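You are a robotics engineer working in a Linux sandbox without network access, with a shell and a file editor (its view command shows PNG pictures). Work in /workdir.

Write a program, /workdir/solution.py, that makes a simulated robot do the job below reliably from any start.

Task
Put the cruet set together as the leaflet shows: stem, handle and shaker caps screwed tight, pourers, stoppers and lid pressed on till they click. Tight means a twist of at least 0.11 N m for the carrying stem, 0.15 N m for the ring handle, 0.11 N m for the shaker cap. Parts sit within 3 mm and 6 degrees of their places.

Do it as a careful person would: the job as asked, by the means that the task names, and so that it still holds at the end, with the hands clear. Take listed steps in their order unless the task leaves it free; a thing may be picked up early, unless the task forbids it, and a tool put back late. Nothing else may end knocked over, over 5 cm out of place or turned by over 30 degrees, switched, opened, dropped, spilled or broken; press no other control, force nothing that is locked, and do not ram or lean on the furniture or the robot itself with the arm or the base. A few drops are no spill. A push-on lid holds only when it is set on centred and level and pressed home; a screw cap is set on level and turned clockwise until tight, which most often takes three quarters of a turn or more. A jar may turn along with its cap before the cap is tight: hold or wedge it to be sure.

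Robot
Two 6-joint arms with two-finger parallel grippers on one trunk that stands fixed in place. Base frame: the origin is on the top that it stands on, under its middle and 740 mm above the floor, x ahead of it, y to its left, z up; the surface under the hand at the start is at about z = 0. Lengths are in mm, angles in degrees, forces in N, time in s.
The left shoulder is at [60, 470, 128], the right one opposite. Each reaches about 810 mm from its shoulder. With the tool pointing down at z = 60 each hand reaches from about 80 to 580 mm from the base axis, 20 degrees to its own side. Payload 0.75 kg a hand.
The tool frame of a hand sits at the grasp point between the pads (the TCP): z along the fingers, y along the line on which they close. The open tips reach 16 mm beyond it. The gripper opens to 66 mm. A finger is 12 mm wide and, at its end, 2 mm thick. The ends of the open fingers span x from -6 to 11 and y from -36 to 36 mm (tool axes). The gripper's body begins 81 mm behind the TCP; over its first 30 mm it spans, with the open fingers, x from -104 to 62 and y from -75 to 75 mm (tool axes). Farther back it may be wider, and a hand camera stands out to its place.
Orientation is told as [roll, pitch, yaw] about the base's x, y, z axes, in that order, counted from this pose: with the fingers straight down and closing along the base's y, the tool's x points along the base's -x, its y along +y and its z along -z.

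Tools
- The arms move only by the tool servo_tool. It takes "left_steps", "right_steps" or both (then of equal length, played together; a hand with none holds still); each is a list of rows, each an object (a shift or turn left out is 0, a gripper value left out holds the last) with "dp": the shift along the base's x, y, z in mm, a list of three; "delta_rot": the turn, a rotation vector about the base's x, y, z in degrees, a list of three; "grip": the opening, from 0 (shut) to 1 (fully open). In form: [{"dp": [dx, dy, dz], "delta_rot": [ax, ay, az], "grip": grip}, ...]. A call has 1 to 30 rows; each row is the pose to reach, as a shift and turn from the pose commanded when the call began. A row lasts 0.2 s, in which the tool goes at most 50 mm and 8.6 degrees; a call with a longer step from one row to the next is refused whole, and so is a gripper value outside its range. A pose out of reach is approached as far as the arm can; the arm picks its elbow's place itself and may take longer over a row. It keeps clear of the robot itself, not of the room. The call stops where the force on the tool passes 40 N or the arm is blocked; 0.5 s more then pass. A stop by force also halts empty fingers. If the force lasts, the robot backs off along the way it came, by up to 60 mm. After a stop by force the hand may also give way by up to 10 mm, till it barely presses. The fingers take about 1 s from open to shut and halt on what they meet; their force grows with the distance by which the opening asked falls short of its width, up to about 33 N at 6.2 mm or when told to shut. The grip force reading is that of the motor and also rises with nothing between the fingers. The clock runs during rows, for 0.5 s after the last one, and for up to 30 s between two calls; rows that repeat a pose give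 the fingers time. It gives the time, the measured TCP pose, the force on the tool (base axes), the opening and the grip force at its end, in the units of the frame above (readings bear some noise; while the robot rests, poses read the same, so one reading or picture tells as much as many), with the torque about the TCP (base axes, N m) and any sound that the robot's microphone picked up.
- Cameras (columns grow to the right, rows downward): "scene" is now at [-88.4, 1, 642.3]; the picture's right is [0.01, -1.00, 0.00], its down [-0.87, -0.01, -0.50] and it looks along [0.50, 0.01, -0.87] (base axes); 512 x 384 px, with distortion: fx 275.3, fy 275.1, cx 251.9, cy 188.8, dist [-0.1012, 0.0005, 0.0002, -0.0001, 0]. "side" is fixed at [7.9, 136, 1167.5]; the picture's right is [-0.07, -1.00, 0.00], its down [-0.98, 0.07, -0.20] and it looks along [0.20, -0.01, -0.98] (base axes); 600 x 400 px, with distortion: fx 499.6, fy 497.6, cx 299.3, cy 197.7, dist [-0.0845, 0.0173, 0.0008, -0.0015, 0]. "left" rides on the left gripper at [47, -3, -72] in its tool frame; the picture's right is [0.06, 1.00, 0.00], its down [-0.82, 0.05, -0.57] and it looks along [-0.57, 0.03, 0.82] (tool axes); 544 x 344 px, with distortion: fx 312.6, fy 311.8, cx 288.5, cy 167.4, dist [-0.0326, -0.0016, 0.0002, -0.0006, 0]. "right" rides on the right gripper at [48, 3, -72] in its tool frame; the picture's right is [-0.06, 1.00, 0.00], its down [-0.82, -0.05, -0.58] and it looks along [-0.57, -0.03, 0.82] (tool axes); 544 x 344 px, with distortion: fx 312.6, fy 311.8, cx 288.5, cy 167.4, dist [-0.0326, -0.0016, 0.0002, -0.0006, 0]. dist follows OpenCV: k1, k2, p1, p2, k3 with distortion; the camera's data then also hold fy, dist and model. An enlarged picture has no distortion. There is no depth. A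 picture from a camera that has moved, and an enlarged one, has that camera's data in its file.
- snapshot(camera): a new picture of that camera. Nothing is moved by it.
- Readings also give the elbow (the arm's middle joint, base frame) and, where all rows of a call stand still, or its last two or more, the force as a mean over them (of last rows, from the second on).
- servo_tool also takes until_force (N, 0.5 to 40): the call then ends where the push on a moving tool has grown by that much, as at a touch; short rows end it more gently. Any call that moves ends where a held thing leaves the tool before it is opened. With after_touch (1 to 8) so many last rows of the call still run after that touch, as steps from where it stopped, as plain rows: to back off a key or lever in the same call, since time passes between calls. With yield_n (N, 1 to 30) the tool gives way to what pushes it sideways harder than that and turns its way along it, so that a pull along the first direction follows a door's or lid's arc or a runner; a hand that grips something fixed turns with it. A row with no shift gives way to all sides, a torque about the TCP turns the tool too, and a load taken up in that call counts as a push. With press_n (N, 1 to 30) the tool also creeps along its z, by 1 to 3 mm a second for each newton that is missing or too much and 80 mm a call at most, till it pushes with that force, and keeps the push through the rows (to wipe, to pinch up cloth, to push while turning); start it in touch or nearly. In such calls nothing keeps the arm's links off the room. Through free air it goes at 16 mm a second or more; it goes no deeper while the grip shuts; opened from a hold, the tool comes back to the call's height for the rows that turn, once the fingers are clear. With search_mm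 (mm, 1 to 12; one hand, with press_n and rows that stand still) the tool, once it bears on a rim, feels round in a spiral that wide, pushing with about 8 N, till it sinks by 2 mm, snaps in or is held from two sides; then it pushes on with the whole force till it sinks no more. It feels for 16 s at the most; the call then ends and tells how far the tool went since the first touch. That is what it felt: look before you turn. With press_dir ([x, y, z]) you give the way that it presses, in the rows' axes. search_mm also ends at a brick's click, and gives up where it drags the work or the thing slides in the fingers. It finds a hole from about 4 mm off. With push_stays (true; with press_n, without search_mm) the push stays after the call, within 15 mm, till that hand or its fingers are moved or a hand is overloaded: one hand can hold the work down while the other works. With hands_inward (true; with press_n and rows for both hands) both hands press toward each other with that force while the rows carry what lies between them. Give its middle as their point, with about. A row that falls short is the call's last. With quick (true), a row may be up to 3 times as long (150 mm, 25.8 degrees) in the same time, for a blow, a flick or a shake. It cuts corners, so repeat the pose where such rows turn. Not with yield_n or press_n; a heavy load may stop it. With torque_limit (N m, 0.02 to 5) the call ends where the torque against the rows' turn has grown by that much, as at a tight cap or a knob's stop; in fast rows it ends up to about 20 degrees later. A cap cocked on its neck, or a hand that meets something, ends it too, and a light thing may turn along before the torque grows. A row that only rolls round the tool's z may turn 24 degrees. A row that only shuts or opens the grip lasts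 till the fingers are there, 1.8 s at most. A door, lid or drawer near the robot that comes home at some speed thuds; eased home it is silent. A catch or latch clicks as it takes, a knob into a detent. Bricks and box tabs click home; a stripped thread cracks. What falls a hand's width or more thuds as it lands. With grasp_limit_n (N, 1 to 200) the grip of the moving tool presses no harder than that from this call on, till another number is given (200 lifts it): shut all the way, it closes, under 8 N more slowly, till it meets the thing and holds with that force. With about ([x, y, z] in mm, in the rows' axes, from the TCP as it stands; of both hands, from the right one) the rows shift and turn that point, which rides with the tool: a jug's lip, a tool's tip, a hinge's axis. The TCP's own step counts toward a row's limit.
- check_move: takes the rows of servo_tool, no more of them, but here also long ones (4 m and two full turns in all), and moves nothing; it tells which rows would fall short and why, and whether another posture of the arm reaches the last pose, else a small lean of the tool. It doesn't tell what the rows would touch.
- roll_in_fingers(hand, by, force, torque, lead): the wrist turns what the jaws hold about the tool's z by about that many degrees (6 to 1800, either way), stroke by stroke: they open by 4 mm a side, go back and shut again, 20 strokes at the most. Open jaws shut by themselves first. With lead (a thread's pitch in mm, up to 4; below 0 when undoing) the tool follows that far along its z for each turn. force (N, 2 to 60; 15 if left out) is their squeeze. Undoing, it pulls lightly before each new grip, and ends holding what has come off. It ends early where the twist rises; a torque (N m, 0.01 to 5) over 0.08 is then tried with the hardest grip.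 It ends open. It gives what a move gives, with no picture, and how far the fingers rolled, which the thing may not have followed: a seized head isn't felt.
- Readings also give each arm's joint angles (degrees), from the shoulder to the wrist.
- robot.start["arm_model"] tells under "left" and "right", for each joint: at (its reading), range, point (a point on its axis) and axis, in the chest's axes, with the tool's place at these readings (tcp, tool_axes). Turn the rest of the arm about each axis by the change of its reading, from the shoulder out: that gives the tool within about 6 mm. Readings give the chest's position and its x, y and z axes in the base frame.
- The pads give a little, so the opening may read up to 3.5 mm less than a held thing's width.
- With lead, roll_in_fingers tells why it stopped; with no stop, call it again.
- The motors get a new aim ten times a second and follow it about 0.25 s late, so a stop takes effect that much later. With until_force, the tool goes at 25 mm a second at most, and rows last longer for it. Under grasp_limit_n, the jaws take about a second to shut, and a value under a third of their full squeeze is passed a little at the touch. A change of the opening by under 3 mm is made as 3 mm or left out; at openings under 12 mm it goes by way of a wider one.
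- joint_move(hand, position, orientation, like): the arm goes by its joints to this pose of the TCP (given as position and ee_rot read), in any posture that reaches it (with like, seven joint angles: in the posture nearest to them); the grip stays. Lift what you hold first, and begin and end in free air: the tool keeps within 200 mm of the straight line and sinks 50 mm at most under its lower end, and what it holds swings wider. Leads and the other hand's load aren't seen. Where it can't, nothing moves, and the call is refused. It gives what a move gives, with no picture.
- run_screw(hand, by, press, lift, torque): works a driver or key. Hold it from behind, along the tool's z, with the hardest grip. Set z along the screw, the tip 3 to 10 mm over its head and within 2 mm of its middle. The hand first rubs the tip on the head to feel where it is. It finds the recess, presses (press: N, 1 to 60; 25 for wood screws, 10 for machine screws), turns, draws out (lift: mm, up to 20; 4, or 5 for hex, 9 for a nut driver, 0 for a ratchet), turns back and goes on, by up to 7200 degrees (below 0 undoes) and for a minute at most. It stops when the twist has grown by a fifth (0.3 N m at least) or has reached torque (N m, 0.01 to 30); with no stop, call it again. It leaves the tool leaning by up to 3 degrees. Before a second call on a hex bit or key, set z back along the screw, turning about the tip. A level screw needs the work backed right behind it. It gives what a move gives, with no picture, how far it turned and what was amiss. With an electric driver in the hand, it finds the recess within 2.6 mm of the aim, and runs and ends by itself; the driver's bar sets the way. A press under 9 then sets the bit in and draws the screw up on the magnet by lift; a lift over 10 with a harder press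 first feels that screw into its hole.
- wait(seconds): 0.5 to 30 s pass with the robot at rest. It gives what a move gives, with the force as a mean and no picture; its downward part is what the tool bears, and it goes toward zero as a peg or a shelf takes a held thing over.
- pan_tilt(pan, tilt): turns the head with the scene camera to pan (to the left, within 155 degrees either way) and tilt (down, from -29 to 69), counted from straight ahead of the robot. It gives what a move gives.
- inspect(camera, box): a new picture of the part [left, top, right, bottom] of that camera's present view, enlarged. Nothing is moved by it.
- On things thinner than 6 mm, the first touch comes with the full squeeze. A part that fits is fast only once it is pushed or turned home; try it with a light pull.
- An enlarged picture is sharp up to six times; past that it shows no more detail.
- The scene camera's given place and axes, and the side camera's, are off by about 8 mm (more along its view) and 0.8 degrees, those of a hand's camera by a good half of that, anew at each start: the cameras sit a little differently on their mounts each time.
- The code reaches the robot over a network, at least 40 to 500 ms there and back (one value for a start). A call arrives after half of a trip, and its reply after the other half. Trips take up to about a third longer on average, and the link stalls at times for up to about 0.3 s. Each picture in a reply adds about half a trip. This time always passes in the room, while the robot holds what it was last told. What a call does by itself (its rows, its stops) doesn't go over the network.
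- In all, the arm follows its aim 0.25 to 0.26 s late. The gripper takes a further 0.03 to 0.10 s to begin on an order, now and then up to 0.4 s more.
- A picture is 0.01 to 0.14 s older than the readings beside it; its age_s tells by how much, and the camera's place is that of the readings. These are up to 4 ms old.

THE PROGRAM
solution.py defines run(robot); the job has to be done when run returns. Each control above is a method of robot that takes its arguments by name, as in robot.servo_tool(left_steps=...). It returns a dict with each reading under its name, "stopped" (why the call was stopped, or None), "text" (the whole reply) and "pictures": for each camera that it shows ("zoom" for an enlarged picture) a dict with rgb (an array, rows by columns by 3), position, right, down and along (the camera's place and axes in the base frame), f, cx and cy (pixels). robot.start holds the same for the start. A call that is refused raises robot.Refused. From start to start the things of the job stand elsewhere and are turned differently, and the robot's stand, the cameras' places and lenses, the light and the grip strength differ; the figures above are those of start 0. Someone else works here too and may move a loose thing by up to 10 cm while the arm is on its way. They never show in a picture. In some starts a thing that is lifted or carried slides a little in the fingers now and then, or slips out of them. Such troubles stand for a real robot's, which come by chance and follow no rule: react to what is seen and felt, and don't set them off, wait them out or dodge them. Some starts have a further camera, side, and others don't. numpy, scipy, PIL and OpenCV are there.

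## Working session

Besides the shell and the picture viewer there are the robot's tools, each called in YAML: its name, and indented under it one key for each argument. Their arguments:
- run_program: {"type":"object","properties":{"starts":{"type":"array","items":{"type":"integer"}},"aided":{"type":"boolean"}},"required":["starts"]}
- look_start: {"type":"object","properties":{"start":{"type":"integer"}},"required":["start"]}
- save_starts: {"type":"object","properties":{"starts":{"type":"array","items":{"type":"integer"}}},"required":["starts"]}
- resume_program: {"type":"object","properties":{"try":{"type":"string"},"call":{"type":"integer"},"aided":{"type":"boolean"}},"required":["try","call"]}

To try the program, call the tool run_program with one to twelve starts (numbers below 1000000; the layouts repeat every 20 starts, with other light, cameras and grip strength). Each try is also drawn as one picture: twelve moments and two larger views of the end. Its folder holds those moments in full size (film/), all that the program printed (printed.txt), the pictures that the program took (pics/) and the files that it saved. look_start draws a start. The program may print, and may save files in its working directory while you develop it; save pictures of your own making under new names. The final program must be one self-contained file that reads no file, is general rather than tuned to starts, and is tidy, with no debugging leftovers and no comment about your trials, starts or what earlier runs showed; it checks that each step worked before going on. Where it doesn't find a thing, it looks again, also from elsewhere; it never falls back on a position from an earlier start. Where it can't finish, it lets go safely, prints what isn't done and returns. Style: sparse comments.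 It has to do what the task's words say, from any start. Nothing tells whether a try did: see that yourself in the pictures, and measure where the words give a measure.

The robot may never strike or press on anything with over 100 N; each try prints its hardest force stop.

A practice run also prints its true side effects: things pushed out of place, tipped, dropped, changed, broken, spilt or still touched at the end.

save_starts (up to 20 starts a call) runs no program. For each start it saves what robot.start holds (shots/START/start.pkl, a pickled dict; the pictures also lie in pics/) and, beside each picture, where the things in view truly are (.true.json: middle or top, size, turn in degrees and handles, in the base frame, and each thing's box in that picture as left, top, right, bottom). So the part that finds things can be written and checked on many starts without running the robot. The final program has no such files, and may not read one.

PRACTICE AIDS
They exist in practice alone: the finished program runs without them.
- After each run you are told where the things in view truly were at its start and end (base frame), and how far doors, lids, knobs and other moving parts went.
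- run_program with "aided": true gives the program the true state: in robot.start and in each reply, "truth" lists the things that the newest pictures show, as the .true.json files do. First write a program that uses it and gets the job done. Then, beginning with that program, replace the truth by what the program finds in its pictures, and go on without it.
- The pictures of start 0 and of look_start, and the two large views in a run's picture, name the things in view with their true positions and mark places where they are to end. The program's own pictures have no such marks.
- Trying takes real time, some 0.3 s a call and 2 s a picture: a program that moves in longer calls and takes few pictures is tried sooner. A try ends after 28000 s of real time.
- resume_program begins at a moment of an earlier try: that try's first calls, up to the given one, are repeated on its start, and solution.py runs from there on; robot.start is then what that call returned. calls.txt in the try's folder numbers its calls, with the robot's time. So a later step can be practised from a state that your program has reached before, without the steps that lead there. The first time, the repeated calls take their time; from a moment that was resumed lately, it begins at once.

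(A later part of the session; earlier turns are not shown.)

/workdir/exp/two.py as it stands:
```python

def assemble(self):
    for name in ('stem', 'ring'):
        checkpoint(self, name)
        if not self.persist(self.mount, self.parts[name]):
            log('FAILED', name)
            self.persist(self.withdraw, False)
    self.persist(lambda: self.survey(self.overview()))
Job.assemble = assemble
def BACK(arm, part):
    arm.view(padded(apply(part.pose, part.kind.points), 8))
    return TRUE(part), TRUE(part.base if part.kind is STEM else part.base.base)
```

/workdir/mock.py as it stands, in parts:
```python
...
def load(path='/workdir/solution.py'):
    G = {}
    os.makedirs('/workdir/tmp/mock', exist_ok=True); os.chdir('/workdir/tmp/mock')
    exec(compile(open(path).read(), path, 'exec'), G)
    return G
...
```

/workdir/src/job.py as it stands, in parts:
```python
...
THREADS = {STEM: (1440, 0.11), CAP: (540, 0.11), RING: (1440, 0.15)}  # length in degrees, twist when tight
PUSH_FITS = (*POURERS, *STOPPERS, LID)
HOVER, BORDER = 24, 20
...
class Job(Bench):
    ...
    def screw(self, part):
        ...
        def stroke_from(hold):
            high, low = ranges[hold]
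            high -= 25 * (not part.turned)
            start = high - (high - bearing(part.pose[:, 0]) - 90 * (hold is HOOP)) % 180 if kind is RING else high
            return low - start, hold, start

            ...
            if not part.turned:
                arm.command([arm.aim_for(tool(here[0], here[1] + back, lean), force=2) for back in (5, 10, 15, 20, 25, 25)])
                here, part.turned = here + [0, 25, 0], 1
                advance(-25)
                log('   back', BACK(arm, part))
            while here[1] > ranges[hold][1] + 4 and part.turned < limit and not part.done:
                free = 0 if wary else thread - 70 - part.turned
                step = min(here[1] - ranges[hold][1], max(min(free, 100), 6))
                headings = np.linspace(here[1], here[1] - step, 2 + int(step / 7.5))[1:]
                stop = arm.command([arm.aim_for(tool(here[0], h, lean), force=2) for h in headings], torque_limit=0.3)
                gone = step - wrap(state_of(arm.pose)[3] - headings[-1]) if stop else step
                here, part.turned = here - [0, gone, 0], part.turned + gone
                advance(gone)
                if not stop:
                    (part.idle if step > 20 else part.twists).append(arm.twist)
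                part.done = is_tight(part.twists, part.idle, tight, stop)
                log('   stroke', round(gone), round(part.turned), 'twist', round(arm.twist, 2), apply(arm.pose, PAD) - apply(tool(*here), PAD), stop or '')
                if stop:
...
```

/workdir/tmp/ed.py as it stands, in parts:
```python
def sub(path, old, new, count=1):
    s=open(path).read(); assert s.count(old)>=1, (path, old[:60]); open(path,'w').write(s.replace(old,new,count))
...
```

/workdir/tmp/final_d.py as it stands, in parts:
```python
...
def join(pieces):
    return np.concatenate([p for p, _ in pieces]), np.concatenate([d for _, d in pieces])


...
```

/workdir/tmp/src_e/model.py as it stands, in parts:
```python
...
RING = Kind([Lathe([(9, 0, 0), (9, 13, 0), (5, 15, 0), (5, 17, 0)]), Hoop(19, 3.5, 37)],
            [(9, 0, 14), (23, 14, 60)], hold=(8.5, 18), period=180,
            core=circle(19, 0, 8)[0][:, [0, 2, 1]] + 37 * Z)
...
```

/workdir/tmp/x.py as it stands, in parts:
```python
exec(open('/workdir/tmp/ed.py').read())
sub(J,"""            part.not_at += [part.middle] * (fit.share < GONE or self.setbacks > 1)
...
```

run_program:
  starts: [1092,1093,1094,1095,1096,1097,1098,1099,1101,1102,1110,1111]
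  aided: true

```text
start 1092: the program ran to its end; ended at 634 s after 305 calls; force stops 0; side effects: none; picture: runs/045_start1092/film.png
truly, at the start (base frame, mm): cruet block middle [265.0, -5.0, 23.0], turned -85.0 degrees; oil cruet middle [351.0, 297.0, 57.0], turned -87.0 degrees; vinegar cruet middle [355.0, -295.0, 50.0], turned -90.0 degrees; salt shaker middle [190.0, 304.0, 35.0], turned -87.0 degrees; pepper shaker middle [195.0, -310.0, 35.0], turned -90.0 degrees; toothpick pot middle [197.0, 182.0, 39.0], turned -87.0 degrees; carrying stem middle [371.0, 193.0, 69.0], turned -87.0 degrees; ring handle middle [370.0, -195.0, 34.0], turned -90.0 degrees; oil pourer middle [313.0, 237.0, 17.0], turned -176.0 degrees; oil stopper middle [273.0, 248.0, 15.0], turned -87.0 degrees; vinegar pourer middle [275.0, -310.0, 24.0], turned -90.0 degrees; vinegar stopper middle [275.0, -250.0, 15.0], turned -90.0 degrees; shaker cap middle [194.0, 244.0, 11.0], turned -87.0 degrees; shaker cap middle [195.0, -250.0, 11.0], turned -90.0 degrees; toothpick lid middle [195.0, -188.0, 14.0], turned -90.0 degrees; leaflet middle [532.0, 270.0, 133.0], turned -89.0 degrees
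truly, at the end (base frame, mm): cruet block middle [266.0, -9.0, 23.0], turned -87.0 degrees; oil cruet middle [350.0, 298.0, 57.0], turned -87.0 degrees; vinegar cruet middle [354.0, -296.0, 50.0], turned -90.0 degrees; salt shaker middle [190.0, 304.0, 35.0], turned -87.0 degrees; pepper shaker middle [194.0, -311.0, 35.0], turned -90.0 degrees; toothpick pot middle [196.0, 183.0, 39.0], turned -87.0 degrees; carrying stem middle [302.0, -7.0, 100.0], turned -148.0 degrees; ring handle middle [302.0, -7.0, 185.0], turned 91.0 degrees; oil pourer middle [311.0, 228.0, 17.0], turned -90.0 degrees; oil stopper middle [273.0, 249.0, 15.0], turned -87.0 degrees; vinegar pourer middle [274.0, -311.0, 24.0], turned -90.0 degrees; vinegar stopper middle [274.0, -251.0, 15.0], turned -90.0 degrees; shaker cap middle [193.0, 244.0, 11.0], turned -87.0 degrees; shaker cap middle [194.0, -251.0, 11.0], turned -90.0 degrees; toothpick lid middle [194.0, -189.0, 14.0], turned -90.0 degrees; parts tray middle [279.0, -251.0, 9.0], turned -90.0 degrees
Not done: oil cruet, vinegar cruet, oil pourer, vinegar pourer, oil stopper, vinegar stopper, salt shaker, pepper shaker, salt cap, pepper cap, pot, lid

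start 1093: the program ran to its end; ended at 694 s after 314 calls; force stops 0; side effects: none; picture: runs/045_start1093/film.png
truly, at the start (base frame, mm): cruet block middle [325.0, 0.0, 23.0], turned -29.0 degrees; oil cruet middle [405.0, 295.0, 57.0], turned -90.0 degrees; vinegar cruet middle [405.0, -295.0, 50.0], turned -90.0 degrees; salt shaker middle [245.0, 310.0, 35.0], turned -90.0 degrees; pepper shaker middle [245.0, -310.0, 35.0], turned -90.0 degrees; toothpick pot middle [245.0, 188.0, 39.0], turned -90.0 degrees; carrying stem middle [420.0, 190.0, 69.0], turned -90.0 degrees; ring handle middle [420.0, -195.0, 34.0], turned -90.0 degrees; oil pourer middle [298.0, 314.0, 17.0], turned -122.0 degrees; oil stopper middle [385.0, 239.0, 12.0], turned -94.0 degrees; vinegar pourer middle [325.0, -310.0, 24.0], turned -90.0 degrees; vinegar stopper middle [364.0, -219.0, 12.0], turned 3.0 degrees; shaker cap middle [245.0, 250.0, 11.0], turned -90.0 degrees; shaker cap middle [245.0, -250.0, 11.0], turned -90.0 degrees; toothpick lid middle [245.0, -188.0, 14.0], turned -90.0 degrees; parts tray middle [330.0, 250.0, 9.0], turned -90.0 degrees
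truly, at the end (base frame, mm): cruet block middle [326.0, 9.0, 23.0], turned -27.0 degrees; oil cruet middle [404.0, 296.0, 57.0], turned -90.0 degrees; vinegar cruet middle [405.0, -295.0, 50.0], turned -90.0 degrees; salt shaker middle [244.0, 311.0, 35.0], turned -90.0 degrees; pepper shaker middle [245.0, -310.0, 35.0], turned -90.0 degrees; toothpick pot middle [244.0, 189.0, 39.0], turned -90.0 degrees; carrying stem middle [342.0, 41.0, 100.0], turned -135.0 degrees; ring handle middle [342.0, 41.0, 185.0], turned -25.0 degrees; oil pourer middle [298.0, 314.0, 17.0], turned -66.0 degrees; oil stopper middle [386.0, 238.0, 12.0], turned -33.0 degrees; vinegar pourer middle [325.0, -310.0, 24.0], turned -90.0 degrees; vinegar stopper middle [365.0, -222.0, 12.0], turned -71.0 degrees; shaker cap middle [244.0, 251.0, 11.0], turned -90.0 degrees; shaker cap middle [245.0, -250.0, 11.0], turned -90.0 degrees; toothpick lid middle [245.0, -188.0, 14.0], turned -90.0 degrees; parts tray middle [329.0, 251.0, 9.0], turned -90.0 degrees
Not done: oil cruet, vinegar cruet, oil pourer, vinegar pourer, oil stopper, vinegar stopper, salt shaker, pepper shaker, salt cap, pepper cap, pot, lid

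start 1094: the program ran to its end; ended at 602 s after 290 calls; force stops 0; side effects: none; picture: runs/045_start1094/film.png
truly, at the start (base frame, mm): cruet block middle [286.0, -49.0, 23.0], turned -24.0 degrees; oil cruet middle [402.0, 235.0, 57.0], turned -90.0 degrees; vinegar cruet middle [405.0, -345.0, 50.0], turned -90.0 degrees; salt shaker middle [242.0, 249.0, 35.0], turned -90.0 degrees; pepper shaker middle [245.0, -360.0, 35.0], turned -90.0 degrees; toothpick pot middle [243.0, 127.0, 39.0], turned -90.0 degrees; carrying stem middle [418.0, 130.0, 69.0], turned -90.0 degrees; ring handle middle [420.0, -245.0, 34.0], turned -90.0 degrees; oil pourer middle [342.0, 236.0, 17.0], turned 14.0 degrees; oil stopper middle [290.0, 238.0, 12.0], turned 110.0 degrees; vinegar pourer middle [297.0, -384.0, 17.0], turned -148.0 degrees; vinegar stopper middle [301.0, -308.0, 12.0], turned -103.0 degrees; shaker cap middle [242.0, 189.0, 11.0], turned -90.0 degrees; shaker cap middle [245.0, -300.0, 11.0], turned -90.0 degrees; toothpick lid middle [245.0, -238.0, 14.0], turned -90.0 degrees; parts tray middle [330.0, -300.0, 9.0], turned -90.0 degrees
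truly, at the end (base frame, mm): cruet block middle [284.0, -53.0, 23.0], turned -24.0 degrees; oil cruet middle [402.0, 235.0, 57.0], turned -90.0 degrees; vinegar cruet middle [404.0, -346.0, 50.0], turned -90.0 degrees; salt shaker middle [242.0, 249.0, 35.0], turned -90.0 degrees; pepper shaker middle [244.0, -361.0, 35.0], turned -90.0 degrees; toothpick pot middle [243.0, 127.0, 39.0], turned -90.0 degrees; carrying stem middle [298.0, -20.0, 100.0], turned -173.0 degrees; ring handle middle [298.0, -20.0, 185.0], turned -46.0 degrees; oil pourer middle [342.0, 237.0, 17.0], turned 14.0 degrees; oil stopper middle [290.0, 239.0, 12.0], turned 110.0 degrees; vinegar pourer middle [296.0, -384.0, 17.0], turned -148.0 degrees; vinegar stopper middle [300.0, -309.0, 12.0], turned -104.0 degrees; shaker cap middle [242.0, 189.0, 11.0], turned -90.0 degrees; shaker cap middle [244.0, -301.0, 11.0], turned -90.0 degrees; toothpick lid middle [244.0, -239.0, 14.0], turned -90.0 degrees; parts tray middle [329.0, -301.0, 9.0], turned -90.0 degrees
Not done: oil cruet, vinegar cruet, oil pourer, vinegar pourer, oil stopper, vinegar stopper, salt shaker, pepper shaker, salt cap, pepper cap, pot, lid

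start 1095: the program ran to its end; ended at 564 s after 326 calls; force stops 0; side effects: none; picture: runs/045_start1095/film.png
truly, at the start (base frame, mm): cruet block middle [325.0, 56.0, 23.0], turned 161.0 degrees; oil cruet middle [403.0, 305.0, 57.0], turned 42.0 degrees; vinegar cruet middle [397.0, -249.0, 50.0], turned -96.0 degrees; salt shaker middle [245.0, 360.0, 35.0], turned -90.0 degrees; pepper shaker middle [236.0, -246.0, 35.0], turned -96.0 degrees; toothpick pot middle [245.0, 238.0, 39.0], turned -90.0 degrees; carrying stem middle [420.0, 240.0, 69.0], turned -90.0 degrees; ring handle middle [423.0, -151.0, 34.0], turned -96.0 degrees; oil pourer middle [298.0, 379.0, 17.0], turned 116.0 degrees; oil stopper middle [326.0, 271.0, 12.0], turned -21.0 degrees; vinegar pourer middle [315.0, -255.0, 24.0], turned -96.0 degrees; vinegar stopper middle [320.0, -215.0, 12.0], turned 18.0 degrees; shaker cap middle [245.0, 300.0, 11.0], turned -90.0 degrees; shaker cap middle [243.0, -186.0, 11.0], turned -96.0 degrees; toothpick lid middle [249.0, -125.0, 14.0], turned -96.0 degrees; parts tray middle [327.0, -196.0, 9.0], turned -96.0 degrees
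truly, at the end (base frame, mm): cruet block middle [319.0, 54.0, 23.0], turned 162.0 degrees; oil cruet middle [402.0, 306.0, 57.0], turned 42.0 degrees; vinegar cruet middle [396.0, -249.0, 50.0], turned -96.0 degrees; salt shaker middle [244.0, 361.0, 35.0], turned -90.0 degrees; pepper shaker middle [236.0, -246.0, 35.0], turned -96.0 degrees; toothpick pot middle [244.0, 239.0, 39.0], turned -90.0 degrees; carrying stem middle [308.0, 20.0, 100.0], turned -146.0 degrees; ring handle middle [308.0, 20.0, 185.0], turned -17.0 degrees; oil pourer middle [298.0, 379.0, 17.0], turned 116.0 degrees; oil stopper middle [325.0, 271.0, 12.0], turned -21.0 degrees; vinegar pourer middle [315.0, -255.0, 24.0], turned -96.0 degrees; vinegar stopper middle [318.0, -214.0, 12.0], turned 125.0 degrees; shaker cap middle [244.0, 301.0, 11.0], turned -90.0 degrees; shaker cap middle [242.0, -187.0, 11.0], turned -96.0 degrees; toothpick lid middle [249.0, -125.0, 14.0], turned -96.0 degrees; parts tray middle [329.0, 301.0, 9.0], turned -90.0 degrees
Not done: oil cruet, vinegar cruet, oil pourer, vinegar pourer, oil stopper, vinegar stopper, salt shaker, pepper shaker, salt cap, pepper cap, pot, lid

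start 1096: the program ran to its end; ended at 579 s after 308 calls; force stops 0; side effects: none; picture: runs/045_start1096/film.png
truly, at the start (base frame, mm): cruet block middle [266.0, -66.0, 23.0], turned -12.0 degrees; oil cruet middle [350.0, 237.0, 57.0], turned -89.0 degrees; vinegar cruet middle [365.0, -341.0, 50.0], turned -87.0 degrees; salt shaker middle [190.0, 250.0, 35.0], turned -89.0 degrees; pepper shaker middle [206.0, -363.0, 35.0], turned -87.0 degrees; toothpick pot middle [191.0, 128.0, 39.0], turned -89.0 degrees; carrying stem middle [366.0, 132.0, 69.0], turned -89.0 degrees; ring handle middle [376.0, -240.0, 34.0], turned -87.0 degrees; oil pourer middle [320.0, 173.0, 17.0], turned -154.0 degrees; oil stopper middle [252.0, 241.0, 12.0], turned 48.0 degrees; vinegar pourer middle [286.0, -360.0, 24.0], turned -87.0 degrees; vinegar stopper middle [280.0, -272.0, 12.0], turned -172.0 degrees; shaker cap middle [190.0, 190.0, 11.0], turned -89.0 degrees; shaker cap middle [203.0, -303.0, 11.0], turned -87.0 degrees; toothpick lid middle [200.0, -241.0, 14.0], turned -87.0 degrees; parts tray middle [288.0, -299.0, 9.0], turned -87.0 degrees
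truly, at the end (base frame, mm): cruet block middle [265.0, -66.0, 23.0], turned -11.0 degrees; oil cruet middle [349.0, 238.0, 57.0], turned -89.0 degrees; vinegar cruet middle [364.0, -342.0, 50.0], turned -87.0 degrees; salt shaker middle [189.0, 251.0, 35.0], turned -89.0 degrees; pepper shaker middle [205.0, -364.0, 35.0], turned -87.0 degrees; toothpick pot middle [191.0, 129.0, 39.0], turned -89.0 degrees; carrying stem middle [272.0, -31.0, 100.0], turned -151.0 degrees; ring handle middle [272.0, -31.0, 185.0], turned -12.0 degrees; oil pourer middle [315.0, 182.0, 17.0], turned 121.0 degrees; oil stopper middle [253.0, 243.0, 12.0], turned 27.0 degrees; vinegar pourer middle [285.0, -360.0, 24.0], turned -87.0 degrees; vinegar stopper middle [279.0, -271.0, 12.0], turned 80.0 degrees; shaker cap middle [190.0, 191.0, 11.0], turned -89.0 degrees; shaker cap middle [202.0, -304.0, 11.0], turned -87.0 degrees; toothpick lid middle [200.0, -242.0, 14.0], turned -87.0 degrees; parts tray middle [287.0, -300.0, 9.0], turned -87.0 degrees
Not done: oil cruet, vinegar cruet, oil pourer, vinegar pourer, oil stopper, vinegar stopper, salt shaker, pepper shaker, salt cap, pepper cap, pot, lid

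start 1097: the program ran to its end; ended at 614 s after 356 calls; force stops 0; side effects: none; picture: runs/045_start1097/film.png
truly, at the start (base frame, mm): cruet block middle [342.0, -46.0, 23.0], turned -76.0 degrees; oil cruet middle [457.0, 249.0, 57.0], turned -90.0 degrees; vinegar cruet middle [455.0, -345.0, 50.0], turned -90.0 degrees; salt shaker middle [297.0, 264.0, 35.0], turned -90.0 degrees; pepper shaker middle [295.0, -360.0, 35.0], turned -90.0 degrees; toothpick pot middle [297.0, 142.0, 39.0], turned -90.0 degrees; carrying stem middle [472.0, 144.0, 69.0], turned -90.0 degrees; ring handle middle [470.0, -245.0, 34.0], turned -90.0 degrees; oil pourer middle [377.0, 264.0, 24.0], turned -90.0 degrees; oil stopper middle [377.0, 204.0, 15.0], turned -90.0 degrees; vinegar pourer middle [375.0, -360.0, 24.0], turned -90.0 degrees; vinegar stopper middle [364.0, -310.0, 12.0], turned 37.0 degrees; shaker cap middle [297.0, 204.0, 11.0], turned -90.0 degrees; shaker cap middle [295.0, -300.0, 11.0], turned -90.0 degrees; toothpick lid middle [295.0, -238.0, 14.0], turned -90.0 degrees; parts tray middle [382.0, 204.0, 9.0], turned -90.0 degrees
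truly, at the end (base frame, mm): cruet block middle [343.0, -46.0, 23.0], turned -76.0 degrees; oil cruet middle [456.0, 250.0, 57.0], turned -90.0 degrees; vinegar cruet middle [454.0, -346.0, 50.0], turned -90.0 degrees; salt shaker middle [296.0, 264.0, 35.0], turned -90.0 degrees; pepper shaker middle [294.0, -361.0, 35.0], turned -90.0 degrees; toothpick pot middle [296.0, 142.0, 39.0], turned -90.0 degrees; carrying stem middle [378.0, -37.0, 100.0], turned -141.0 degrees; ring handle middle [378.0, -37.0, 185.0], turned 110.0 degrees; oil pourer middle [376.0, 265.0, 24.0], turned -90.0 degrees; oil stopper middle [376.0, 205.0, 15.0], turned -90.0 degrees; vinegar pourer middle [374.0, -361.0, 24.0], turned -90.0 degrees; vinegar stopper middle [365.0, -312.0, 12.0], turned -36.0 degrees; shaker cap middle [296.0, 204.0, 11.0], turned -90.0 degrees; shaker cap middle [294.0, -301.0, 11.0], turned -90.0 degrees; toothpick lid middle [294.0, -239.0, 14.0], turned -90.0 degrees; parts tray middle [379.0, -301.0, 9.0], turned -90.0 degrees
Not done: oil cruet, vinegar cruet, oil pourer, vinegar pourer, oil stopper, vinegar stopper, salt shaker, pepper shaker, salt cap, pepper cap, pot, lid

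start 1098: the program ran to its end; ended at 752 s after 382 calls; force stops 0; side effects: none; picture: runs/045_start1098/film.png
truly, at the start (base frame, mm): cruet block middle [296.0, -20.0, 23.0], turned -10.0 degrees; oil cruet middle [406.0, 245.0, 57.0], turned -89.0 degrees; vinegar cruet middle [402.0, -316.0, 50.0], turned -86.0 degrees; salt shaker middle [246.0, 257.0, 35.0], turned -89.0 degrees; pepper shaker middle [243.0, -344.0, 35.0], turned -86.0 degrees; toothpick pot middle [248.0, 135.0, 39.0], turned -89.0 degrees; carrying stem middle [423.0, 140.0, 69.0], turned -89.0 degrees; ring handle middle [409.0, -216.0, 34.0], turned -86.0 degrees; oil pourer middle [349.0, 236.0, 17.0], turned -90.0 degrees; oil stopper middle [356.0, 172.0, 12.0], turned -147.0 degrees; vinegar pourer middle [304.0, -320.0, 17.0], turned 100.0 degrees; vinegar stopper middle [344.0, -298.0, 12.0], turned -143.0 degrees; shaker cap middle [247.0, 197.0, 11.0], turned -89.0 degrees; shaker cap middle [239.0, -284.0, 11.0], turned -86.0 degrees; toothpick lid middle [234.0, -222.0, 14.0], turned -86.0 degrees; parts tray middle [332.0, 198.0, 9.0], turned -89.0 degrees
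truly, at the end (base frame, mm): cruet block middle [296.0, -18.0, 23.0], turned -10.0 degrees; oil cruet middle [406.0, 245.0, 57.0], turned -89.0 degrees; vinegar cruet middle [402.0, -316.0, 50.0], turned -86.0 degrees; salt shaker middle [246.0, 257.0, 35.0], turned -89.0 degrees; pepper shaker middle [243.0, -343.0, 35.0], turned -86.0 degrees; toothpick pot middle [248.0, 135.0, 39.0], turned -89.0 degrees; carrying stem middle [302.0, 17.0, 100.0], turned -143.0 degrees; ring handle middle [302.0, 17.0, 185.0], turned -3.0 degrees; oil pourer middle [359.0, 235.0, 17.0], turned -4.0 degrees; oil stopper middle [357.0, 170.0, 12.0], turned -43.0 degrees; vinegar pourer middle [303.0, -320.0, 17.0], turned 100.0 degrees; vinegar stopper middle [344.0, -298.0, 12.0], turned -143.0 degrees; shaker cap middle [247.0, 197.0, 11.0], turned -89.0 degrees; shaker cap middle [239.0, -284.0, 11.0], turned -86.0 degrees; toothpick lid middle [234.0, -222.0, 14.0], turned -86.0 degrees; parts tray middle [324.0, -277.0, 9.0], turned -86.0 degrees
Not done: oil cruet, vinegar cruet, oil pourer, vinegar pourer, oil stopper, vinegar stopper, salt shaker, pepper shaker, salt cap, pepper cap, pot, lid

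start 1099: the program ran to its end; ended at 616 s after 382 calls; force stops 0; side effects: none; picture: runs/045_start1099/film.png
truly, at the start (base frame, mm): cruet block middle [271.0, -58.0, 23.0], turned -98.0 degrees; oil cruet middle [362.0, 243.0, 57.0], turned -95.0 degrees; vinegar cruet middle [355.0, -342.0, 50.0], turned -89.0 degrees; salt shaker middle [204.0, 272.0, 35.0], turned -95.0 degrees; pepper shaker middle [196.0, -360.0, 35.0], turned -89.0 degrees; toothpick pot middle [194.0, 151.0, 39.0], turned -95.0 degrees; carrying stem middle [368.0, 137.0, 69.0], turned -95.0 degrees; ring handle middle [368.0, -242.0, 34.0], turned -89.0 degrees; oil pourer middle [284.0, 265.0, 24.0], turned -95.0 degrees; oil stopper middle [279.0, 205.0, 15.0], turned -95.0 degrees; vinegar pourer middle [276.0, -359.0, 24.0], turned -89.0 degrees; vinegar stopper middle [317.0, -282.0, 12.0], turned -15.0 degrees; shaker cap middle [199.0, 212.0, 11.0], turned -95.0 degrees; shaker cap middle [194.0, -300.0, 11.0], turned -89.0 degrees; toothpick lid middle [193.0, -238.0, 14.0], turned -89.0 degrees; leaflet middle [558.0, 202.0, 133.0], turned -91.0 degrees
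truly, at the end (base frame, mm): cruet block middle [278.0, -71.0, 23.0], turned -106.0 degrees; oil cruet middle [362.0, 244.0, 57.0], turned -95.0 degrees; vinegar cruet middle [354.0, -342.0, 50.0], turned -89.0 degrees; salt shaker middle [204.0, 273.0, 35.0], turned -95.0 degrees; pepper shaker middle [195.0, -361.0, 35.0], turned -89.0 degrees; toothpick pot middle [193.0, 152.0, 39.0], turned -95.0 degrees; carrying stem middle [313.0, -81.0, 100.0], turned 180.0 degrees; ring handle middle [313.0, -81.0, 185.0], turned -131.0 degrees; oil pourer middle [283.0, 266.0, 24.0], turned -95.0 degrees; oil stopper middle [278.0, 206.0, 15.0], turned -95.0 degrees; vinegar pourer middle [275.0, -359.0, 24.0], turned -89.0 degrees; vinegar stopper middle [316.0, -284.0, 12.0], turned -93.0 degrees; shaker cap middle [198.0, 213.0, 11.0], turned -95.0 degrees; shaker cap middle [193.0, -301.0, 11.0], turned -89.0 degrees; toothpick lid middle [192.0, -239.0, 14.0], turned -89.0 degrees; parts tray middle [278.0, -299.0, 9.0], turned -89.0 degrees
Not done: oil cruet, vinegar cruet, oil pourer, vinegar pourer, oil stopper, vinegar stopper, salt shaker, pepper shaker, salt cap, pepper cap, pot, lid

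start 1101: the program ran to its end; ended at 540 s after 297 calls; force stops 0; side effects: none; picture: runs/045_start1101/film.png
truly, at the start (base frame, mm): cruet block middle [278.0, -37.0, 23.0], turned -88.0 degrees; oil cruet middle [355.0, 245.0, 57.0], turned -90.0 degrees; vinegar cruet middle [373.0, -315.0, 50.0], turned -88.0 degrees; salt shaker middle [195.0, 260.0, 35.0], turned -90.0 degrees; pepper shaker middle [214.0, -336.0, 35.0], turned -88.0 degrees; toothpick pot middle [195.0, 138.0, 39.0], turned -90.0 degrees; carrying stem middle [370.0, 140.0, 69.0], turned -90.0 degrees; ring handle middle [384.0, -214.0, 34.0], turned -88.0 degrees; oil pourer middle [275.0, 260.0, 24.0], turned -90.0 degrees; oil stopper middle [311.0, 172.0, 12.0], turned -174.0 degrees; vinegar pourer middle [262.0, -280.0, 17.0], turned -13.0 degrees; vinegar stopper middle [314.0, -293.0, 12.0], turned -124.0 degrees; shaker cap middle [195.0, 200.0, 11.0], turned -90.0 degrees; shaker cap middle [211.0, -276.0, 11.0], turned -88.0 degrees; toothpick lid middle [209.0, -214.0, 14.0], turned -88.0 degrees; parts tray middle [280.0, 200.0, 9.0], turned -90.0 degrees
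truly, at the end (base frame, mm): cruet block middle [280.0, -42.0, 23.0], turned -92.0 degrees; oil cruet middle [355.0, 245.0, 57.0], turned -90.0 degrees; vinegar cruet middle [372.0, -315.0, 50.0], turned -88.0 degrees; salt shaker middle [195.0, 260.0, 35.0], turned -90.0 degrees; pepper shaker middle [213.0, -336.0, 35.0], turned -88.0 degrees; toothpick pot middle [195.0, 138.0, 39.0], turned -90.0 degrees; carrying stem middle [316.0, -43.0, 100.0], turned -141.0 degrees; ring handle middle [316.0, -43.0, 185.0], turned 89.0 degrees; oil pourer middle [275.0, 260.0, 24.0], turned -90.0 degrees; oil stopper middle [311.0, 174.0, 12.0], turned 101.0 degrees; vinegar pourer middle [262.0, -280.0, 17.0], turned 33.0 degrees; vinegar stopper middle [313.0, -291.0, 12.0], turned 79.0 degrees; shaker cap middle [195.0, 200.0, 11.0], turned -90.0 degrees; shaker cap middle [211.0, -276.0, 11.0], turned -88.0 degrees; toothpick lid middle [208.0, -215.0, 14.0], turned -88.0 degrees; parts tray middle [295.0, -273.0, 9.0], turned -88.0 degrees
Not done: oil cruet, vinegar cruet, oil pourer, vinegar pourer, oil stopper, vinegar stopper, salt shaker, pepper shaker, salt cap, pepper cap, pot, lid

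start 1102: the program ran to its end; ended at 570 s after 302 calls; force stops 0; side effects: none; picture: runs/045_start1102/film.png
truly, at the start (base frame, mm): cruet block middle [350.0, -39.0, 23.0], turned -152.0 degrees; oil cruet middle [466.0, 252.0, 57.0], turned -91.0 degrees; vinegar cruet middle [455.0, -345.0, 50.0], turned -90.0 degrees; salt shaker middle [306.0, 269.0, 35.0], turned -91.0 degrees; pepper shaker middle [295.0, -360.0, 35.0], turned -90.0 degrees; toothpick pot middle [305.0, 147.0, 39.0], turned -91.0 degrees; carrying stem middle [480.0, 147.0, 69.0], turned -91.0 degrees; ring handle middle [470.0, -245.0, 34.0], turned -90.0 degrees; oil pourer middle [361.0, 276.0, 17.0], turned -141.0 degrees; oil stopper middle [420.0, 181.0, 12.0], turned 107.0 degrees; vinegar pourer middle [375.0, -360.0, 24.0], turned -90.0 degrees; vinegar stopper middle [427.0, -278.0, 12.0], turned 34.0 degrees; shaker cap middle [306.0, 209.0, 11.0], turned -91.0 degrees; shaker cap middle [295.0, -300.0, 11.0], turned -90.0 degrees; toothpick lid middle [295.0, -238.0, 14.0], turned -90.0 degrees; parts tray middle [391.0, 208.0, 9.0], turned -91.0 degrees
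truly, at the end (base frame, mm): cruet block middle [349.0, -47.0, 23.0], turned -156.0 degrees; oil cruet middle [466.0, 253.0, 57.0], turned -91.0 degrees; vinegar cruet middle [455.0, -345.0, 50.0], turned -90.0 degrees; salt shaker middle [306.0, 269.0, 35.0], turned -91.0 degrees; pepper shaker middle [295.0, -360.0, 35.0], turned -90.0 degrees; toothpick pot middle [304.0, 147.0, 39.0], turned -91.0 degrees; carrying stem middle [363.0, -80.0, 100.0], turned -157.0 degrees; ring handle middle [363.0, -80.0, 185.0], turned 24.0 degrees; oil pourer middle [361.0, 276.0, 17.0], turned -73.0 degrees; oil stopper middle [419.0, 184.0, 12.0], turned 84.0 degrees; vinegar pourer middle [375.0, -360.0, 24.0], turned -90.0 degrees; vinegar stopper middle [428.0, -280.0, 12.0], turned -39.0 degrees; shaker cap middle [305.0, 209.0, 11.0], turned -91.0 degrees; shaker cap middle [294.0, -300.0, 11.0], turned -90.0 degrees; toothpick lid middle [294.0, -238.0, 14.0], turned -90.0 degrees; parts tray middle [379.0, -300.0, 9.0], turned -90.0 degrees
Not done: oil cruet, vinegar cruet, oil pourer, vinegar pourer, oil stopper, vinegar stopper, salt shaker, pepper shaker, salt cap, pepper cap, pot, lid

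start 1110: the program ran to its end; ended at 552 s after 321 calls; force stops 0; side effects: none; picture: runs/045_start1110/film.png
truly, at the start (base frame, mm): cruet block middle [169.0, -15.0, 23.0], turned -95.0 degrees; oil cruet middle [257.0, 296.0, 57.0], turned -90.0 degrees; vinegar cruet middle [255.0, -295.0, 50.0], turned -90.0 degrees; salt shaker middle [97.0, 310.0, 35.0], turned -90.0 degrees; pepper shaker middle [95.0, -310.0, 35.0], turned -90.0 degrees; toothpick pot middle [98.0, 188.0, 39.0], turned -90.0 degrees; carrying stem middle [273.0, 191.0, 69.0], turned -90.0 degrees; ring handle middle [270.0, -195.0, 34.0], turned -90.0 degrees; oil pourer middle [177.0, 310.0, 24.0], turned -90.0 degrees; oil stopper middle [208.0, 242.0, 12.0], turned -38.0 degrees; vinegar pourer middle [152.0, -299.0, 17.0], turned -149.0 degrees; vinegar stopper middle [195.0, -265.0, 12.0], turned 83.0 degrees; shaker cap middle [97.0, 250.0, 11.0], turned -90.0 degrees; shaker cap middle [95.0, -250.0, 11.0], turned -90.0 degrees; toothpick lid middle [95.0, -188.0, 14.0], turned -90.0 degrees; leaflet middle [452.0, 257.0, 133.0], turned -92.0 degrees
truly, at the end (base frame, mm): cruet block middle [171.0, -15.0, 23.0], turned -94.0 degrees; oil cruet middle [256.0, 297.0, 57.0], turned -89.0 degrees; vinegar cruet middle [255.0, -296.0, 50.0], turned -90.0 degrees; salt shaker middle [96.0, 310.0, 35.0], turned -89.0 degrees; pepper shaker middle [95.0, -310.0, 35.0], turned -90.0 degrees; toothpick pot middle [97.0, 188.0, 39.0], turned -89.0 degrees; carrying stem middle [207.0, -17.0, 100.0], turned -144.0 degrees; ring handle middle [207.0, -17.0, 185.0], turned -93.0 degrees; oil pourer middle [176.0, 311.0, 24.0], turned -89.0 degrees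; oil stopper middle [206.0, 241.0, 12.0], turned -135.0 degrees; vinegar pourer middle [152.0, -302.0, 17.0], turned -73.0 degrees; vinegar stopper middle [197.0, -265.0, 12.0], turned 17.0 degrees; shaker cap middle [97.0, 250.0, 11.0], turned -89.0 degrees; shaker cap middle [95.0, -250.0, 11.0], turned -90.0 degrees; toothpick lid middle [95.0, -188.0, 14.0], turned -90.0 degrees; parts tray middle [180.0, -251.0, 9.0], turned -90.0 degrees
Not done: oil cruet, vinegar cruet, oil pourer, vinegar pourer, oil stopper, vinegar stopper, salt shaker, pepper shaker, salt cap, pepper cap, pot, lid

start 1111: the program ran to its end; ended at 528 s after 307 calls; force stops 0; side effects: none; picture: runs/045_start1111/film.png
truly, at the start (base frame, mm): cruet block middle [241.0, -49.0, 23.0], turned -114.0 degrees; oil cruet middle [342.0, 220.0, 57.0], turned 9.0 degrees; vinegar cruet middle [355.0, -345.0, 50.0], turned -90.0 degrees; salt shaker middle [195.0, 260.0, 35.0], turned -90.0 degrees; pepper shaker middle [195.0, -360.0, 35.0], turned -90.0 degrees; toothpick pot middle [195.0, 138.0, 39.0], turned -90.0 degrees; carrying stem middle [370.0, 140.0, 69.0], turned -90.0 degrees; ring handle middle [370.0, -245.0, 34.0], turned -90.0 degrees; oil pourer middle [275.0, 260.0, 24.0], turned -90.0 degrees; oil stopper middle [249.0, 182.0, 12.0], turned 13.0 degrees; vinegar pourer middle [251.0, -348.0, 17.0], turned -104.0 degrees; vinegar stopper middle [301.0, -278.0, 12.0], turned -127.0 degrees; shaker cap middle [195.0, 200.0, 11.0], turned -90.0 degrees; shaker cap middle [195.0, -300.0, 11.0], turned -90.0 degrees; toothpick lid middle [195.0, -238.0, 14.0], turned -90.0 degrees; leaflet middle [548.0, 206.0, 133.0], turned -86.0 degrees
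truly, at the end (base frame, mm): cruet block middle [243.0, -50.0, 23.0], turned -114.0 degrees; oil cruet middle [342.0, 220.0, 57.0], turned 9.0 degrees; vinegar cruet middle [354.0, -345.0, 50.0], turned -90.0 degrees; salt shaker middle [195.0, 260.0, 35.0], turned -90.0 degrees; pepper shaker middle [194.0, -360.0, 35.0], turned -90.0 degrees; toothpick pot middle [195.0, 138.0, 39.0], turned -90.0 degrees; carrying stem middle [276.0, -64.0, 100.0], turned -159.0 degrees; ring handle middle [276.0, -64.0, 185.0], turned -110.0 degrees; oil pourer middle [275.0, 260.0, 24.0], turned -90.0 degrees; oil stopper middle [249.0, 180.0, 12.0], turned -77.0 degrees; vinegar pourer middle [251.0, -349.0, 17.0], turned -55.0 degrees; vinegar stopper middle [301.0, -276.0, 12.0], turned 76.0 degrees; shaker cap middle [195.0, 200.0, 11.0], turned -90.0 degrees; shaker cap middle [194.0, -300.0, 11.0], turned -90.0 degrees; toothpick lid middle [194.0, -238.0, 14.0], turned -90.0 degrees; parts tray middle [279.0, -300.0, 9.0], turned -90.0 degrees
Not done: oil cruet, vinegar cruet, oil pourer, vinegar pourer, oil stopper, vinegar stopper, salt shaker, pepper shaker, salt cap, pepper cap, pot, lid
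```

```bash
cd /workdir && cp tmp/final_d.py solution.py && cat > tmp/rq3.py <<'EOF'
import re, glob, pickle, numpy as np, os
w=lambda a,p=360:(a+p/2)%p-p/2
RUN=os.environ.get('R','045')
for part in ('stem','ring'):
  for d in sorted(glob.glob(f'/workdir/runs/{RUN}_start*')):
    L=open(d+'/trace.txt').read().split('\n')
    k=[i for i,l in enumerate(L) if l.startswith('SCREW '+part)]
    if not k: continue
    L=L[k[-1]:]; ev=[]; y0=None; turned=0; yb=None
    for l in L:
        if l.startswith('   look') or l.startswith('   back'):
            m=re.search('<'+part+r'.*?y(-?\d+) t.*<block.*?y(-?\d+) t',l)
            if not m: continue
            rel=int(m[1])-int(m[2]); y0=rel if y0 is None else y0
            if l.startswith('   back'): ev.append(f'back {w(rel-y0):+.0f}'); yb=w(rel-y0)
            true=turned+w(-(rel-y0)-turned)
        elif l.startswith('   stroke'):
            s=l.split(); turned=int(s[2])
        if l.startswith('TIGHT'): base=l.split()[2]; break
    print(d[-4:], part, 'set', w(y0,180 if part=='ring' else 360), ' '.join(ev), 'end from set', true, 'from back', true+yb, 'cmd', turned)
EOF
python3 - < tmp/rq3.py
```

```text
1092 stem set -71.0 back +25 end from set 1430.0 from back 1455.0 cmd 1496
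1093 stem set -119.0 back +25 end from set 1430.0 from back 1455.0 cmd 1484
1094 stem set -135.0 back +3 end from set 1450.0 from back 1453.0 cmd 1478
1095 stem set 45.0 back +25 end from set 1433.0 from back 1458.0 cmd 1472
1096 stem set -150.0 back +25 end from set 1430.0 from back 1455.0 cmd 1531
1097 stem set -75.0 back +25 end from set 1430.0 from back 1455.0 cmd 1490
1098 stem set -133.0 back +3 end from set 1441.0 from back 1444.0 cmd 1490
1099 stem set -74.0 back +3 end from set 1440.0 from back 1443.0 cmd 1472
1101 stem set -59.0 back +25 end from set 1430.0 from back 1455.0 cmd 1490
1102 stem set -1.0 back +3 end from set 1440.0 from back 1443.0 cmd 1507
1110 stem set -60.0 back +26 end from set 1429.0 from back 1455.0 cmd 1496
1111 stem set -46.0 back +4 end from set 1439.0 from back 1443.0 cmd 1484
1092 ring set -5.0 back +3 end from set 1418.0 from back 1421.0 cmd 1472
1093 ring set -4.0 back +3 end from set 1434.0 from back 1437.0 cmd 1465
1094 ring set -4.0 back +3 end from set 1458.0 from back 1461.0 cmd 1490
1095 ring set -4.0 back +4 end from set 1435.0 from back 1439.0 cmd 1465
1096 ring set -4.0 back +3 end from set 1437.0 from back 1440.0 cmd 1472
1097 ring set -4.0 back +25 end from set 1430.0 from back 1455.0 cmd 1465
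1098 ring set -3.0 back +25 end from set 1430.0 from back 1455.0 cmd 1490
1099 ring set 1.0 back +24 end from set 1466.0 from back 1490.0 cmd 1526
1101 ring set -4.0 back +3 end from set 1435.0 from back 1438.0 cmd 1473
1102 ring set -4.0 back +3 end from set 1436.0 from back 1439.0 cmd 1470
1110 ring set -5.0 back +3 end from set 1434.0 from back 1437.0 cmd 1466
1111 ring set -3.0 back +3 end from set 1433.0 from back 1436.0 cmd 1466
```

```bash
cd /workdir && cat > tmp/rq4.py <<'EOF'
import re, glob, pickle, numpy as np, os
w=lambda a,p=360:(a+p/2)%p-p/2
for part in ('stem','ring'):
  for d in sorted(glob.glob(f'/workdir/runs/045_start*')):
    L=open(d+'/trace.txt').read().split('\n')
    k=[i for i,l in enumerate(L) if l.startswith('SCREW '+part)][-1]
    j=[i for i,l in enumerate(L) if i>k and l.startswith('   back')][0]
    c=[l for l in L[k:j] if l.startswith('#')][-2:]
    g=lambda l,key: eval(re.search(key+r'=(\[.*?\])',l)[1])
    pre=[l for l in L[:k] if l.startswith('   seated '+part)][-1]
    S=sorted(glob.glob(d+'/fits/s*.pkl'))[-2:]; ys=[]
    for f in S:
        t=pickle.load(open(f,'rb'))['truth']; ys.append(round(w(t['carrying stem'][0]['yaw']-t['cruet block'][0]['yaw'])))
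    looks=[re.search('<'+part+r'.*?y(-?\d+) t(\S+).*<block.*?y(-?\d+) t',l) for l in L[k:j+1] if l.startswith(('   look','   back'))]
    print(d[-4:],part,'E' if abs(w(int(looks[-1][1])-int(looks[0][1])))<10 else 'n', 'turn',round(w(g(c[1],' r')[2]-g(c[0],' r')[2])),'Mz',g(c[0],'M')[2],g(c[1],'M')[2],'yaws',[m[1] for m in looks],'tilt',[m[2] for m in looks],pre[15:50],'stem',ys)
EOF
python3 - < tmp/rq4.py; for s in 1094 1099; do grep -A 300 "SCREW ring" runs/045_start$s/trace.txt | grep -E "look|stroke|back|TIGHT|TEXT" | sed -E 's/err \[[^]]*\]//g' | cut -c1-130 | awk 'NR<=7 || /look/ || /TIGHT/ || /TEXT/'; done
```

```text
1092 stem n turn 25 Mz 0.08 -0.07 yaws ['-156', '-156', '-131'] tilt ['0', '0', '0'] pecks 1 [0. 0.] [ 0.5 -1.2  3.5] [- stem [-61, -61]
1093 stem n turn 25 Mz 0.09 -0.08 yaws ['-148', '-148', '-123'] tilt ['0', '0', '0'] pecks 1 [0. 0.] [0.2 0.9 4.3] [-0.  stem [-109, -108]
1094 stem E turn 25 Mz 0.1 -0.15 yaws ['-159', '-159', '-156'] tilt ['0', '0', '0'] pecks 1 [0. 0.] [-0.2 -1.5  3.9] [- stem [-145, -149]
1095 stem n turn 25 Mz -0.08 -0.08 yaws ['-154', '-154', '-129'] tilt ['0', '0', '0'] pecks 2 [0. 1.] [ 0.3 -0.4  4.3] [- stem [52, 52]
1096 stem n turn 25 Mz -0.09 -0.1 yaws ['-162', '-162', '-137'] tilt ['0', '0', '0'] pecks 1 [0. 0.] [-0.1  0.3  4.4] [- stem [-140, -140]
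1097 stem n turn 25 Mz -0.07 -0.08 yaws ['-150', '-150', '-125'] tilt ['0', '0', '0'] pecks 1 [0. 0.] [-0.2  0.4  4.4] [- stem [-65, -65]
1098 stem E turn 25 Mz 0.06 -0.34 yaws ['-144', '-144', '-141'] tilt ['0', '0', '0'] pecks 2 [-0.5 -0.8] [ 0.  -0.8  3.7 stem [-134, -133]
1099 stem E turn 24 Mz 0.0 -0.28 yaws ['-172', '-172', '-169'] tilt ['0', '0', '0'] pecks 9 [-1.1 -0.6] [ 1.  -1.4  3.3 stem [-74, -74]
1101 stem n turn 25 Mz 0.08 -0.13 yaws ['-147', '-147', '-122'] tilt ['0', '0', '0'] pecks 1 [0. 0.] [ 0.1 -0.6  4.8] [- stem [-49, -49]
1102 stem E turn 25 Mz -0.04 -0.28 yaws ['-153', '-153', '-150'] tilt ['0', '0', '0'] pecks 1 [0. 0.] [ 1.3 -0.4  3.5] [- stem [-1, -1]
1110 stem n turn 25 Mz 0.09 -0.09 yaws ['-155', '-155', '-129'] tilt ['0', '0', '1'] pecks 1 [0. 0.] [-0.8  0.1  4.4] [0 stem [-49, -50]
1111 stem E turn 25 Mz -0.05 -0.12 yaws ['-159', '-159', '-155'] tilt ['0', '0', '0'] pecks 1 [0. 0.] [-0.2  0.4  4.6] [- stem [-45, -45]
1092 ring E turn 24 Mz -0.1 -0.24 yaws ['89', '89', '92'] tilt ['0', '0', '0'] pecks 1 [0. 0.] [0.5 0.1 3.9] [-0.  stem [-61, -61]
1093 ring E turn 25 Mz 0.13 -0.32 yaws ['-32', '-32', '-29'] tilt ['0', '0', '0'] pecks 1 [0. 0.] [ 0.3 -0.1  3.5] [- stem [-109, -108]
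1094 ring E turn 25 Mz -0.09 -0.08 yaws ['-29', '-29', '-25'] tilt ['0', '0', '0'] pecks 1 [0. 0.] [ 0.5 -0.2  3.1] [- stem [-145, -149]
1095 ring E turn 24 Mz -0.07 -0.28 yaws ['-24', '-24', '-20'] tilt ['0', '0', '0'] pecks 2 [-0.6  0.6] [ 0.1 -0.   5.6 stem [52, 52]
1096 ring E turn 25 Mz -0.07 -0.26 yaws ['-15', '-15', '-12'] tilt ['0', '0', '0'] pecks 2 [0.6 0.4] [0.8 0.  3.4] [-0 stem [-140, -140]
1097 ring n turn 25 Mz -0.05 -0.13 yaws ['101', '101', '126'] tilt ['0', '0', '0'] pecks 1 [0. 0.] [1.  0.1 4.4] [-0.  stem [-65, -65]
1098 ring n turn 25 Mz -0.02 -0.12 yaws ['-13', '-13', '12'] tilt ['0', '0', '0'] pecks 8 [-1.   1.9] [-0.6  3.   4.3 stem [-134, -133]
1099 ring n turn 24 Mz -0.08 -0.09 yaws ['-99', '-99', '-75'] tilt ['0', '0', '0'] pecks 2 [-0.4 -0.9] [ 0.7 -0.9  3.1 stem [-74, -74]
1101 ring E turn 24 Mz -0.12 -0.31 yaws ['87', '87', '90'] tilt ['0', '0', '0'] pecks 1 [0. 0.] [-0.1 -0.5  4.4] [- stem [-49, -49]
1102 ring E turn 25 Mz 0.08 -0.19 yaws ['22', '22', '25'] tilt ['0', '0', '0'] pecks 1 [0. 0.] [-0.2 -0.2  4.1] [- stem [-1, -1]
1110 ring E turn 24 Mz 0.05 -0.27 yaws ['-100', '-100', '-97'] tilt ['0', '0', '0'] pecks 3 [-0.5 -0.8] [-0.6 -0.4  4.6 stem [-49, -50]
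1111 ring E turn 25 Mz -0.1 -0.24 yaws ['-117', '-117', '-114'] tilt ['0', '0', '0'] pecks 3 [-0.2 -0.9] [-0.1 -0.9  4.1 stem [-45, -45]
   look [301.4 -24.1 159.4] 151 <ring 300,-20 z159-219 y-29 t0 > <block 285,-52 z0-46 y-25 t0 >
   look [299.9 -24.1 159.5] 151 <ring 300,-20 z159-219 y-29 t0 > <block 285,-52 z0-46 y-25 t0 >
   back ('<ring 299,-20 z159-219 y-25 t0 >', '<block 284,-53 z0-46 y-24 t0 >')
   stroke 100 101 twist 0.12 [-0.7 -0.3 -1.5] 
   stroke 100 201 twist 0.13 [-0.2 -1.5 -1.6] 
   stroke 64 265 twist 0.13 [-0.8 -1.5 -1.6] 
   look [299.  -24.3 158.8] -110 <ring 298,-20 z159-218 y70 t0 > <block 284,-53 z0-46 y-24 t0 >
   look [299.1 -24.3 158.5] 70 <ring 298,-20 z158-218 y-110 t0 > <block 284,-53 z0-46 y-24 t0 >
   look [299.2 -24.3 158. ] -88 <ring 298,-20 z158-217 y92 t0 > <block 284,-53 z0-46 y-24 t0 >
   look [299.  -24.1 157.3] 93 <ring 298,-20 z157-217 y-87 t0 > <block 284,-53 z0-46 y-24 t0 >
   look [299.2 -24.2 156.7] -87 <ring 298,-20 z157-216 y93 t0 > <block 284,-53 z0-46 y-24 t0 >
   look [299.1 -24.1 156.5] 93 <ring 298,-20 z156-216 y-86 t0 > <block 284,-53 z0-46 y-24 t0 >
   look [299.  -24.  155.8] -87 <ring 298,-20 z156-215 y94 t0 > <block 284,-53 z0-46 y-24 t0 >
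   look [300.  -24.8 155.4] 133 <ring 298,-20 z155-215 y-46 t0 > <block 284,-53 z0-46 y-24 t0 >
TIGHT 1490 13 38
   look [301.9 -70.6 158. ] 81 <ring 307,-69 z159-219 y-99 t0 > <block 272,-62 z0-46 y-100 t0 >
   look [302.2 -70.2 158.5] 81 <ring 307,-69 z159-219 y-99 t0 > <block 272,-62 z0-46 y-100 t0 >
   back ('<ring 307,-69 z159-219 y-75 t0 >', '<block 272,-62 z0-46 y-100 t0 >')
   stroke 100 101 twist 0.13 [ 0.7 -0.4  0.2] 
   stroke 97 198 twist 0.13 [ 0.6 -0.2  0.1] 
   look [302.5 -71.7 158.8] -92 <ring 307,-69 z159-219 y89 t0 > <block 272,-63 z0-46 y-101 t0 >
   stroke 100 298 twist 0.14 [ 0.8  0.1 -0.5] 
   look [303.8 -72.9 157.6] 90 <ring 309,-72 z158-218 y-90 t0 > <block 274,-64 z0-46 y-102 t0 >
   look [304.  -75.3 158.4] -90 <ring 309,-72 z158-218 y91 t0 > <block 274,-65 z0-46 y-102 t0 >
   look [305.6 -77.7 157.8] 90 <ring 310,-75 z157-217 y-89 t0 > <block 275,-66 z0-46 y-103 t0 >
   look [307.8 -80.3 155.8] -89 <ring 313,-80 z157-217 y91 t0 > <block 278,-70 z0-46 y-106 t0 >
   look [307.9 -80.8 155.7] 90 <ring 313,-80 z156-216 y-90 t0 > <block 278,-70 z0-46 y-106 t0 >
   look [307.9 -82.2 154.9] -91 <ring 313,-81 z156-216 y89 t0 > <block 278,-71 z0-46 y-106 t0 >
   look [308.  -82.6 154.8] 91 <ring 313,-81 z155-215 y-89 t0 > <block 278,-71 z0-46 y-106 t0 >
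   look [307.8 -83.2 154. ] 48 <ring 313,-81 z155-215 y-131 t0 > <block 278,-71 z0-46 y-106 t0 >
TIGHT 1526 12 38
```

```bash
cd /workdir && cp tmp/src_e/job.py src/job.py && python3 - <<'EOF'
exec(open('/workdir/tmp/ed.py').read())
sub(J,"""                headings = np.linspace(here[1], here[1] - step, 2 + int(step / 7.5))[1:]
""","""                if kind is RING and not part.turned:  # so that it ends as it was set on, caught already or not
                    step = -np.clip(ranges[hold][0] - here[1], 1, CATCH)
                headings = np.linspace(here[1], here[1] - step, 2 + int(abs(step) / 7.5))[1:]
""")
sub(J,"""PUSH_FITS = (""","""CATCH = 15  # degrees that a thread may turn before it catches
PUSH_FITS = (""")
EOF
diff tmp/src_e/job.py src/job.py; grep -n "turned" src/model.py src/job.py | grep -v "def screw" | head -20
python3 build.py src/devhook.py exp/two.py && sed -i 's/if kind is RING and not part.turned:/if not part.turned:/; s/            start = high - (high - bearing(part.pose\[:, 0\]) - 90 \* (hold is HOOP)) % 180 if kind is RING else high$/&  - 15 * (not part.turned)/' solution.py && grep -n "not part.turned" solution.py
```

```text
20a21
> CATCH = 15  # degrees that a thread may turn before it catches
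705c706,708
<                 headings = np.linspace(here[1], here[1] - step, 2 + int(step / 7.5))[1:]
---
>                 if kind is RING and not part.turned:  # so that it ends as it was set on, caught already or not
>                     step = -np.clip(ranges[hold][0] - here[1], 1, CATCH)
>                 headings = np.linspace(here[1], here[1] - step, 2 + int(abs(step) / 7.5))[1:]
src/model.py:109:        self.turned, self.misses, self.snapped, self.held_before, self.done = 0.0, 0, False, False, False
src/job.py:457:        self.origin, part.turned, part.twists, part.snapped, part.held_before = part.pose, 0.0, [], False, True
src/job.py:665:            part.place[2, 3] = part.seat.place[2, 3] + 4 * max(0, 1 - part.turned / thread)
src/job.py:692:        wary, limit = False, max(thread, part.turned) + 400
src/job.py:693:        while part.turned < limit and not part.done and 'crack' not in arm.heard:
src/job.py:703:            while here[1] > ranges[hold][1] + 4 and part.turned < limit and not part.done:
src/job.py:704:                free = 0 if wary else thread - 70 - part.turned
src/job.py:706:                if kind is RING and not part.turned:  # so that it ends as it was set on, caught already or not
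src/job.py:711:                here, part.turned = here - [0, gone, 0], part.turned + gone
src/job.py:716:                log('   stroke', round(gone), round(part.turned), 'twist', round(arm.twist, 2), apply(arm.pose, PAD) - apply(tool(*here), PAD), stop or '')
src/job.py:724:        log('TIGHT', round(part.turned), round(100 * np.median(part.idle + [0.13])), round(100 * max(part.twists, default=0)))
2234 lines
1968:            start = high - (high - bearing(part.pose[:, 0]) - 90 * (hold is HOOP)) % 180 if kind is RING else high  - 15 * (not part.turned)
1992:                if not part.turned:  # so that it ends as it was set on, caught already or not
```

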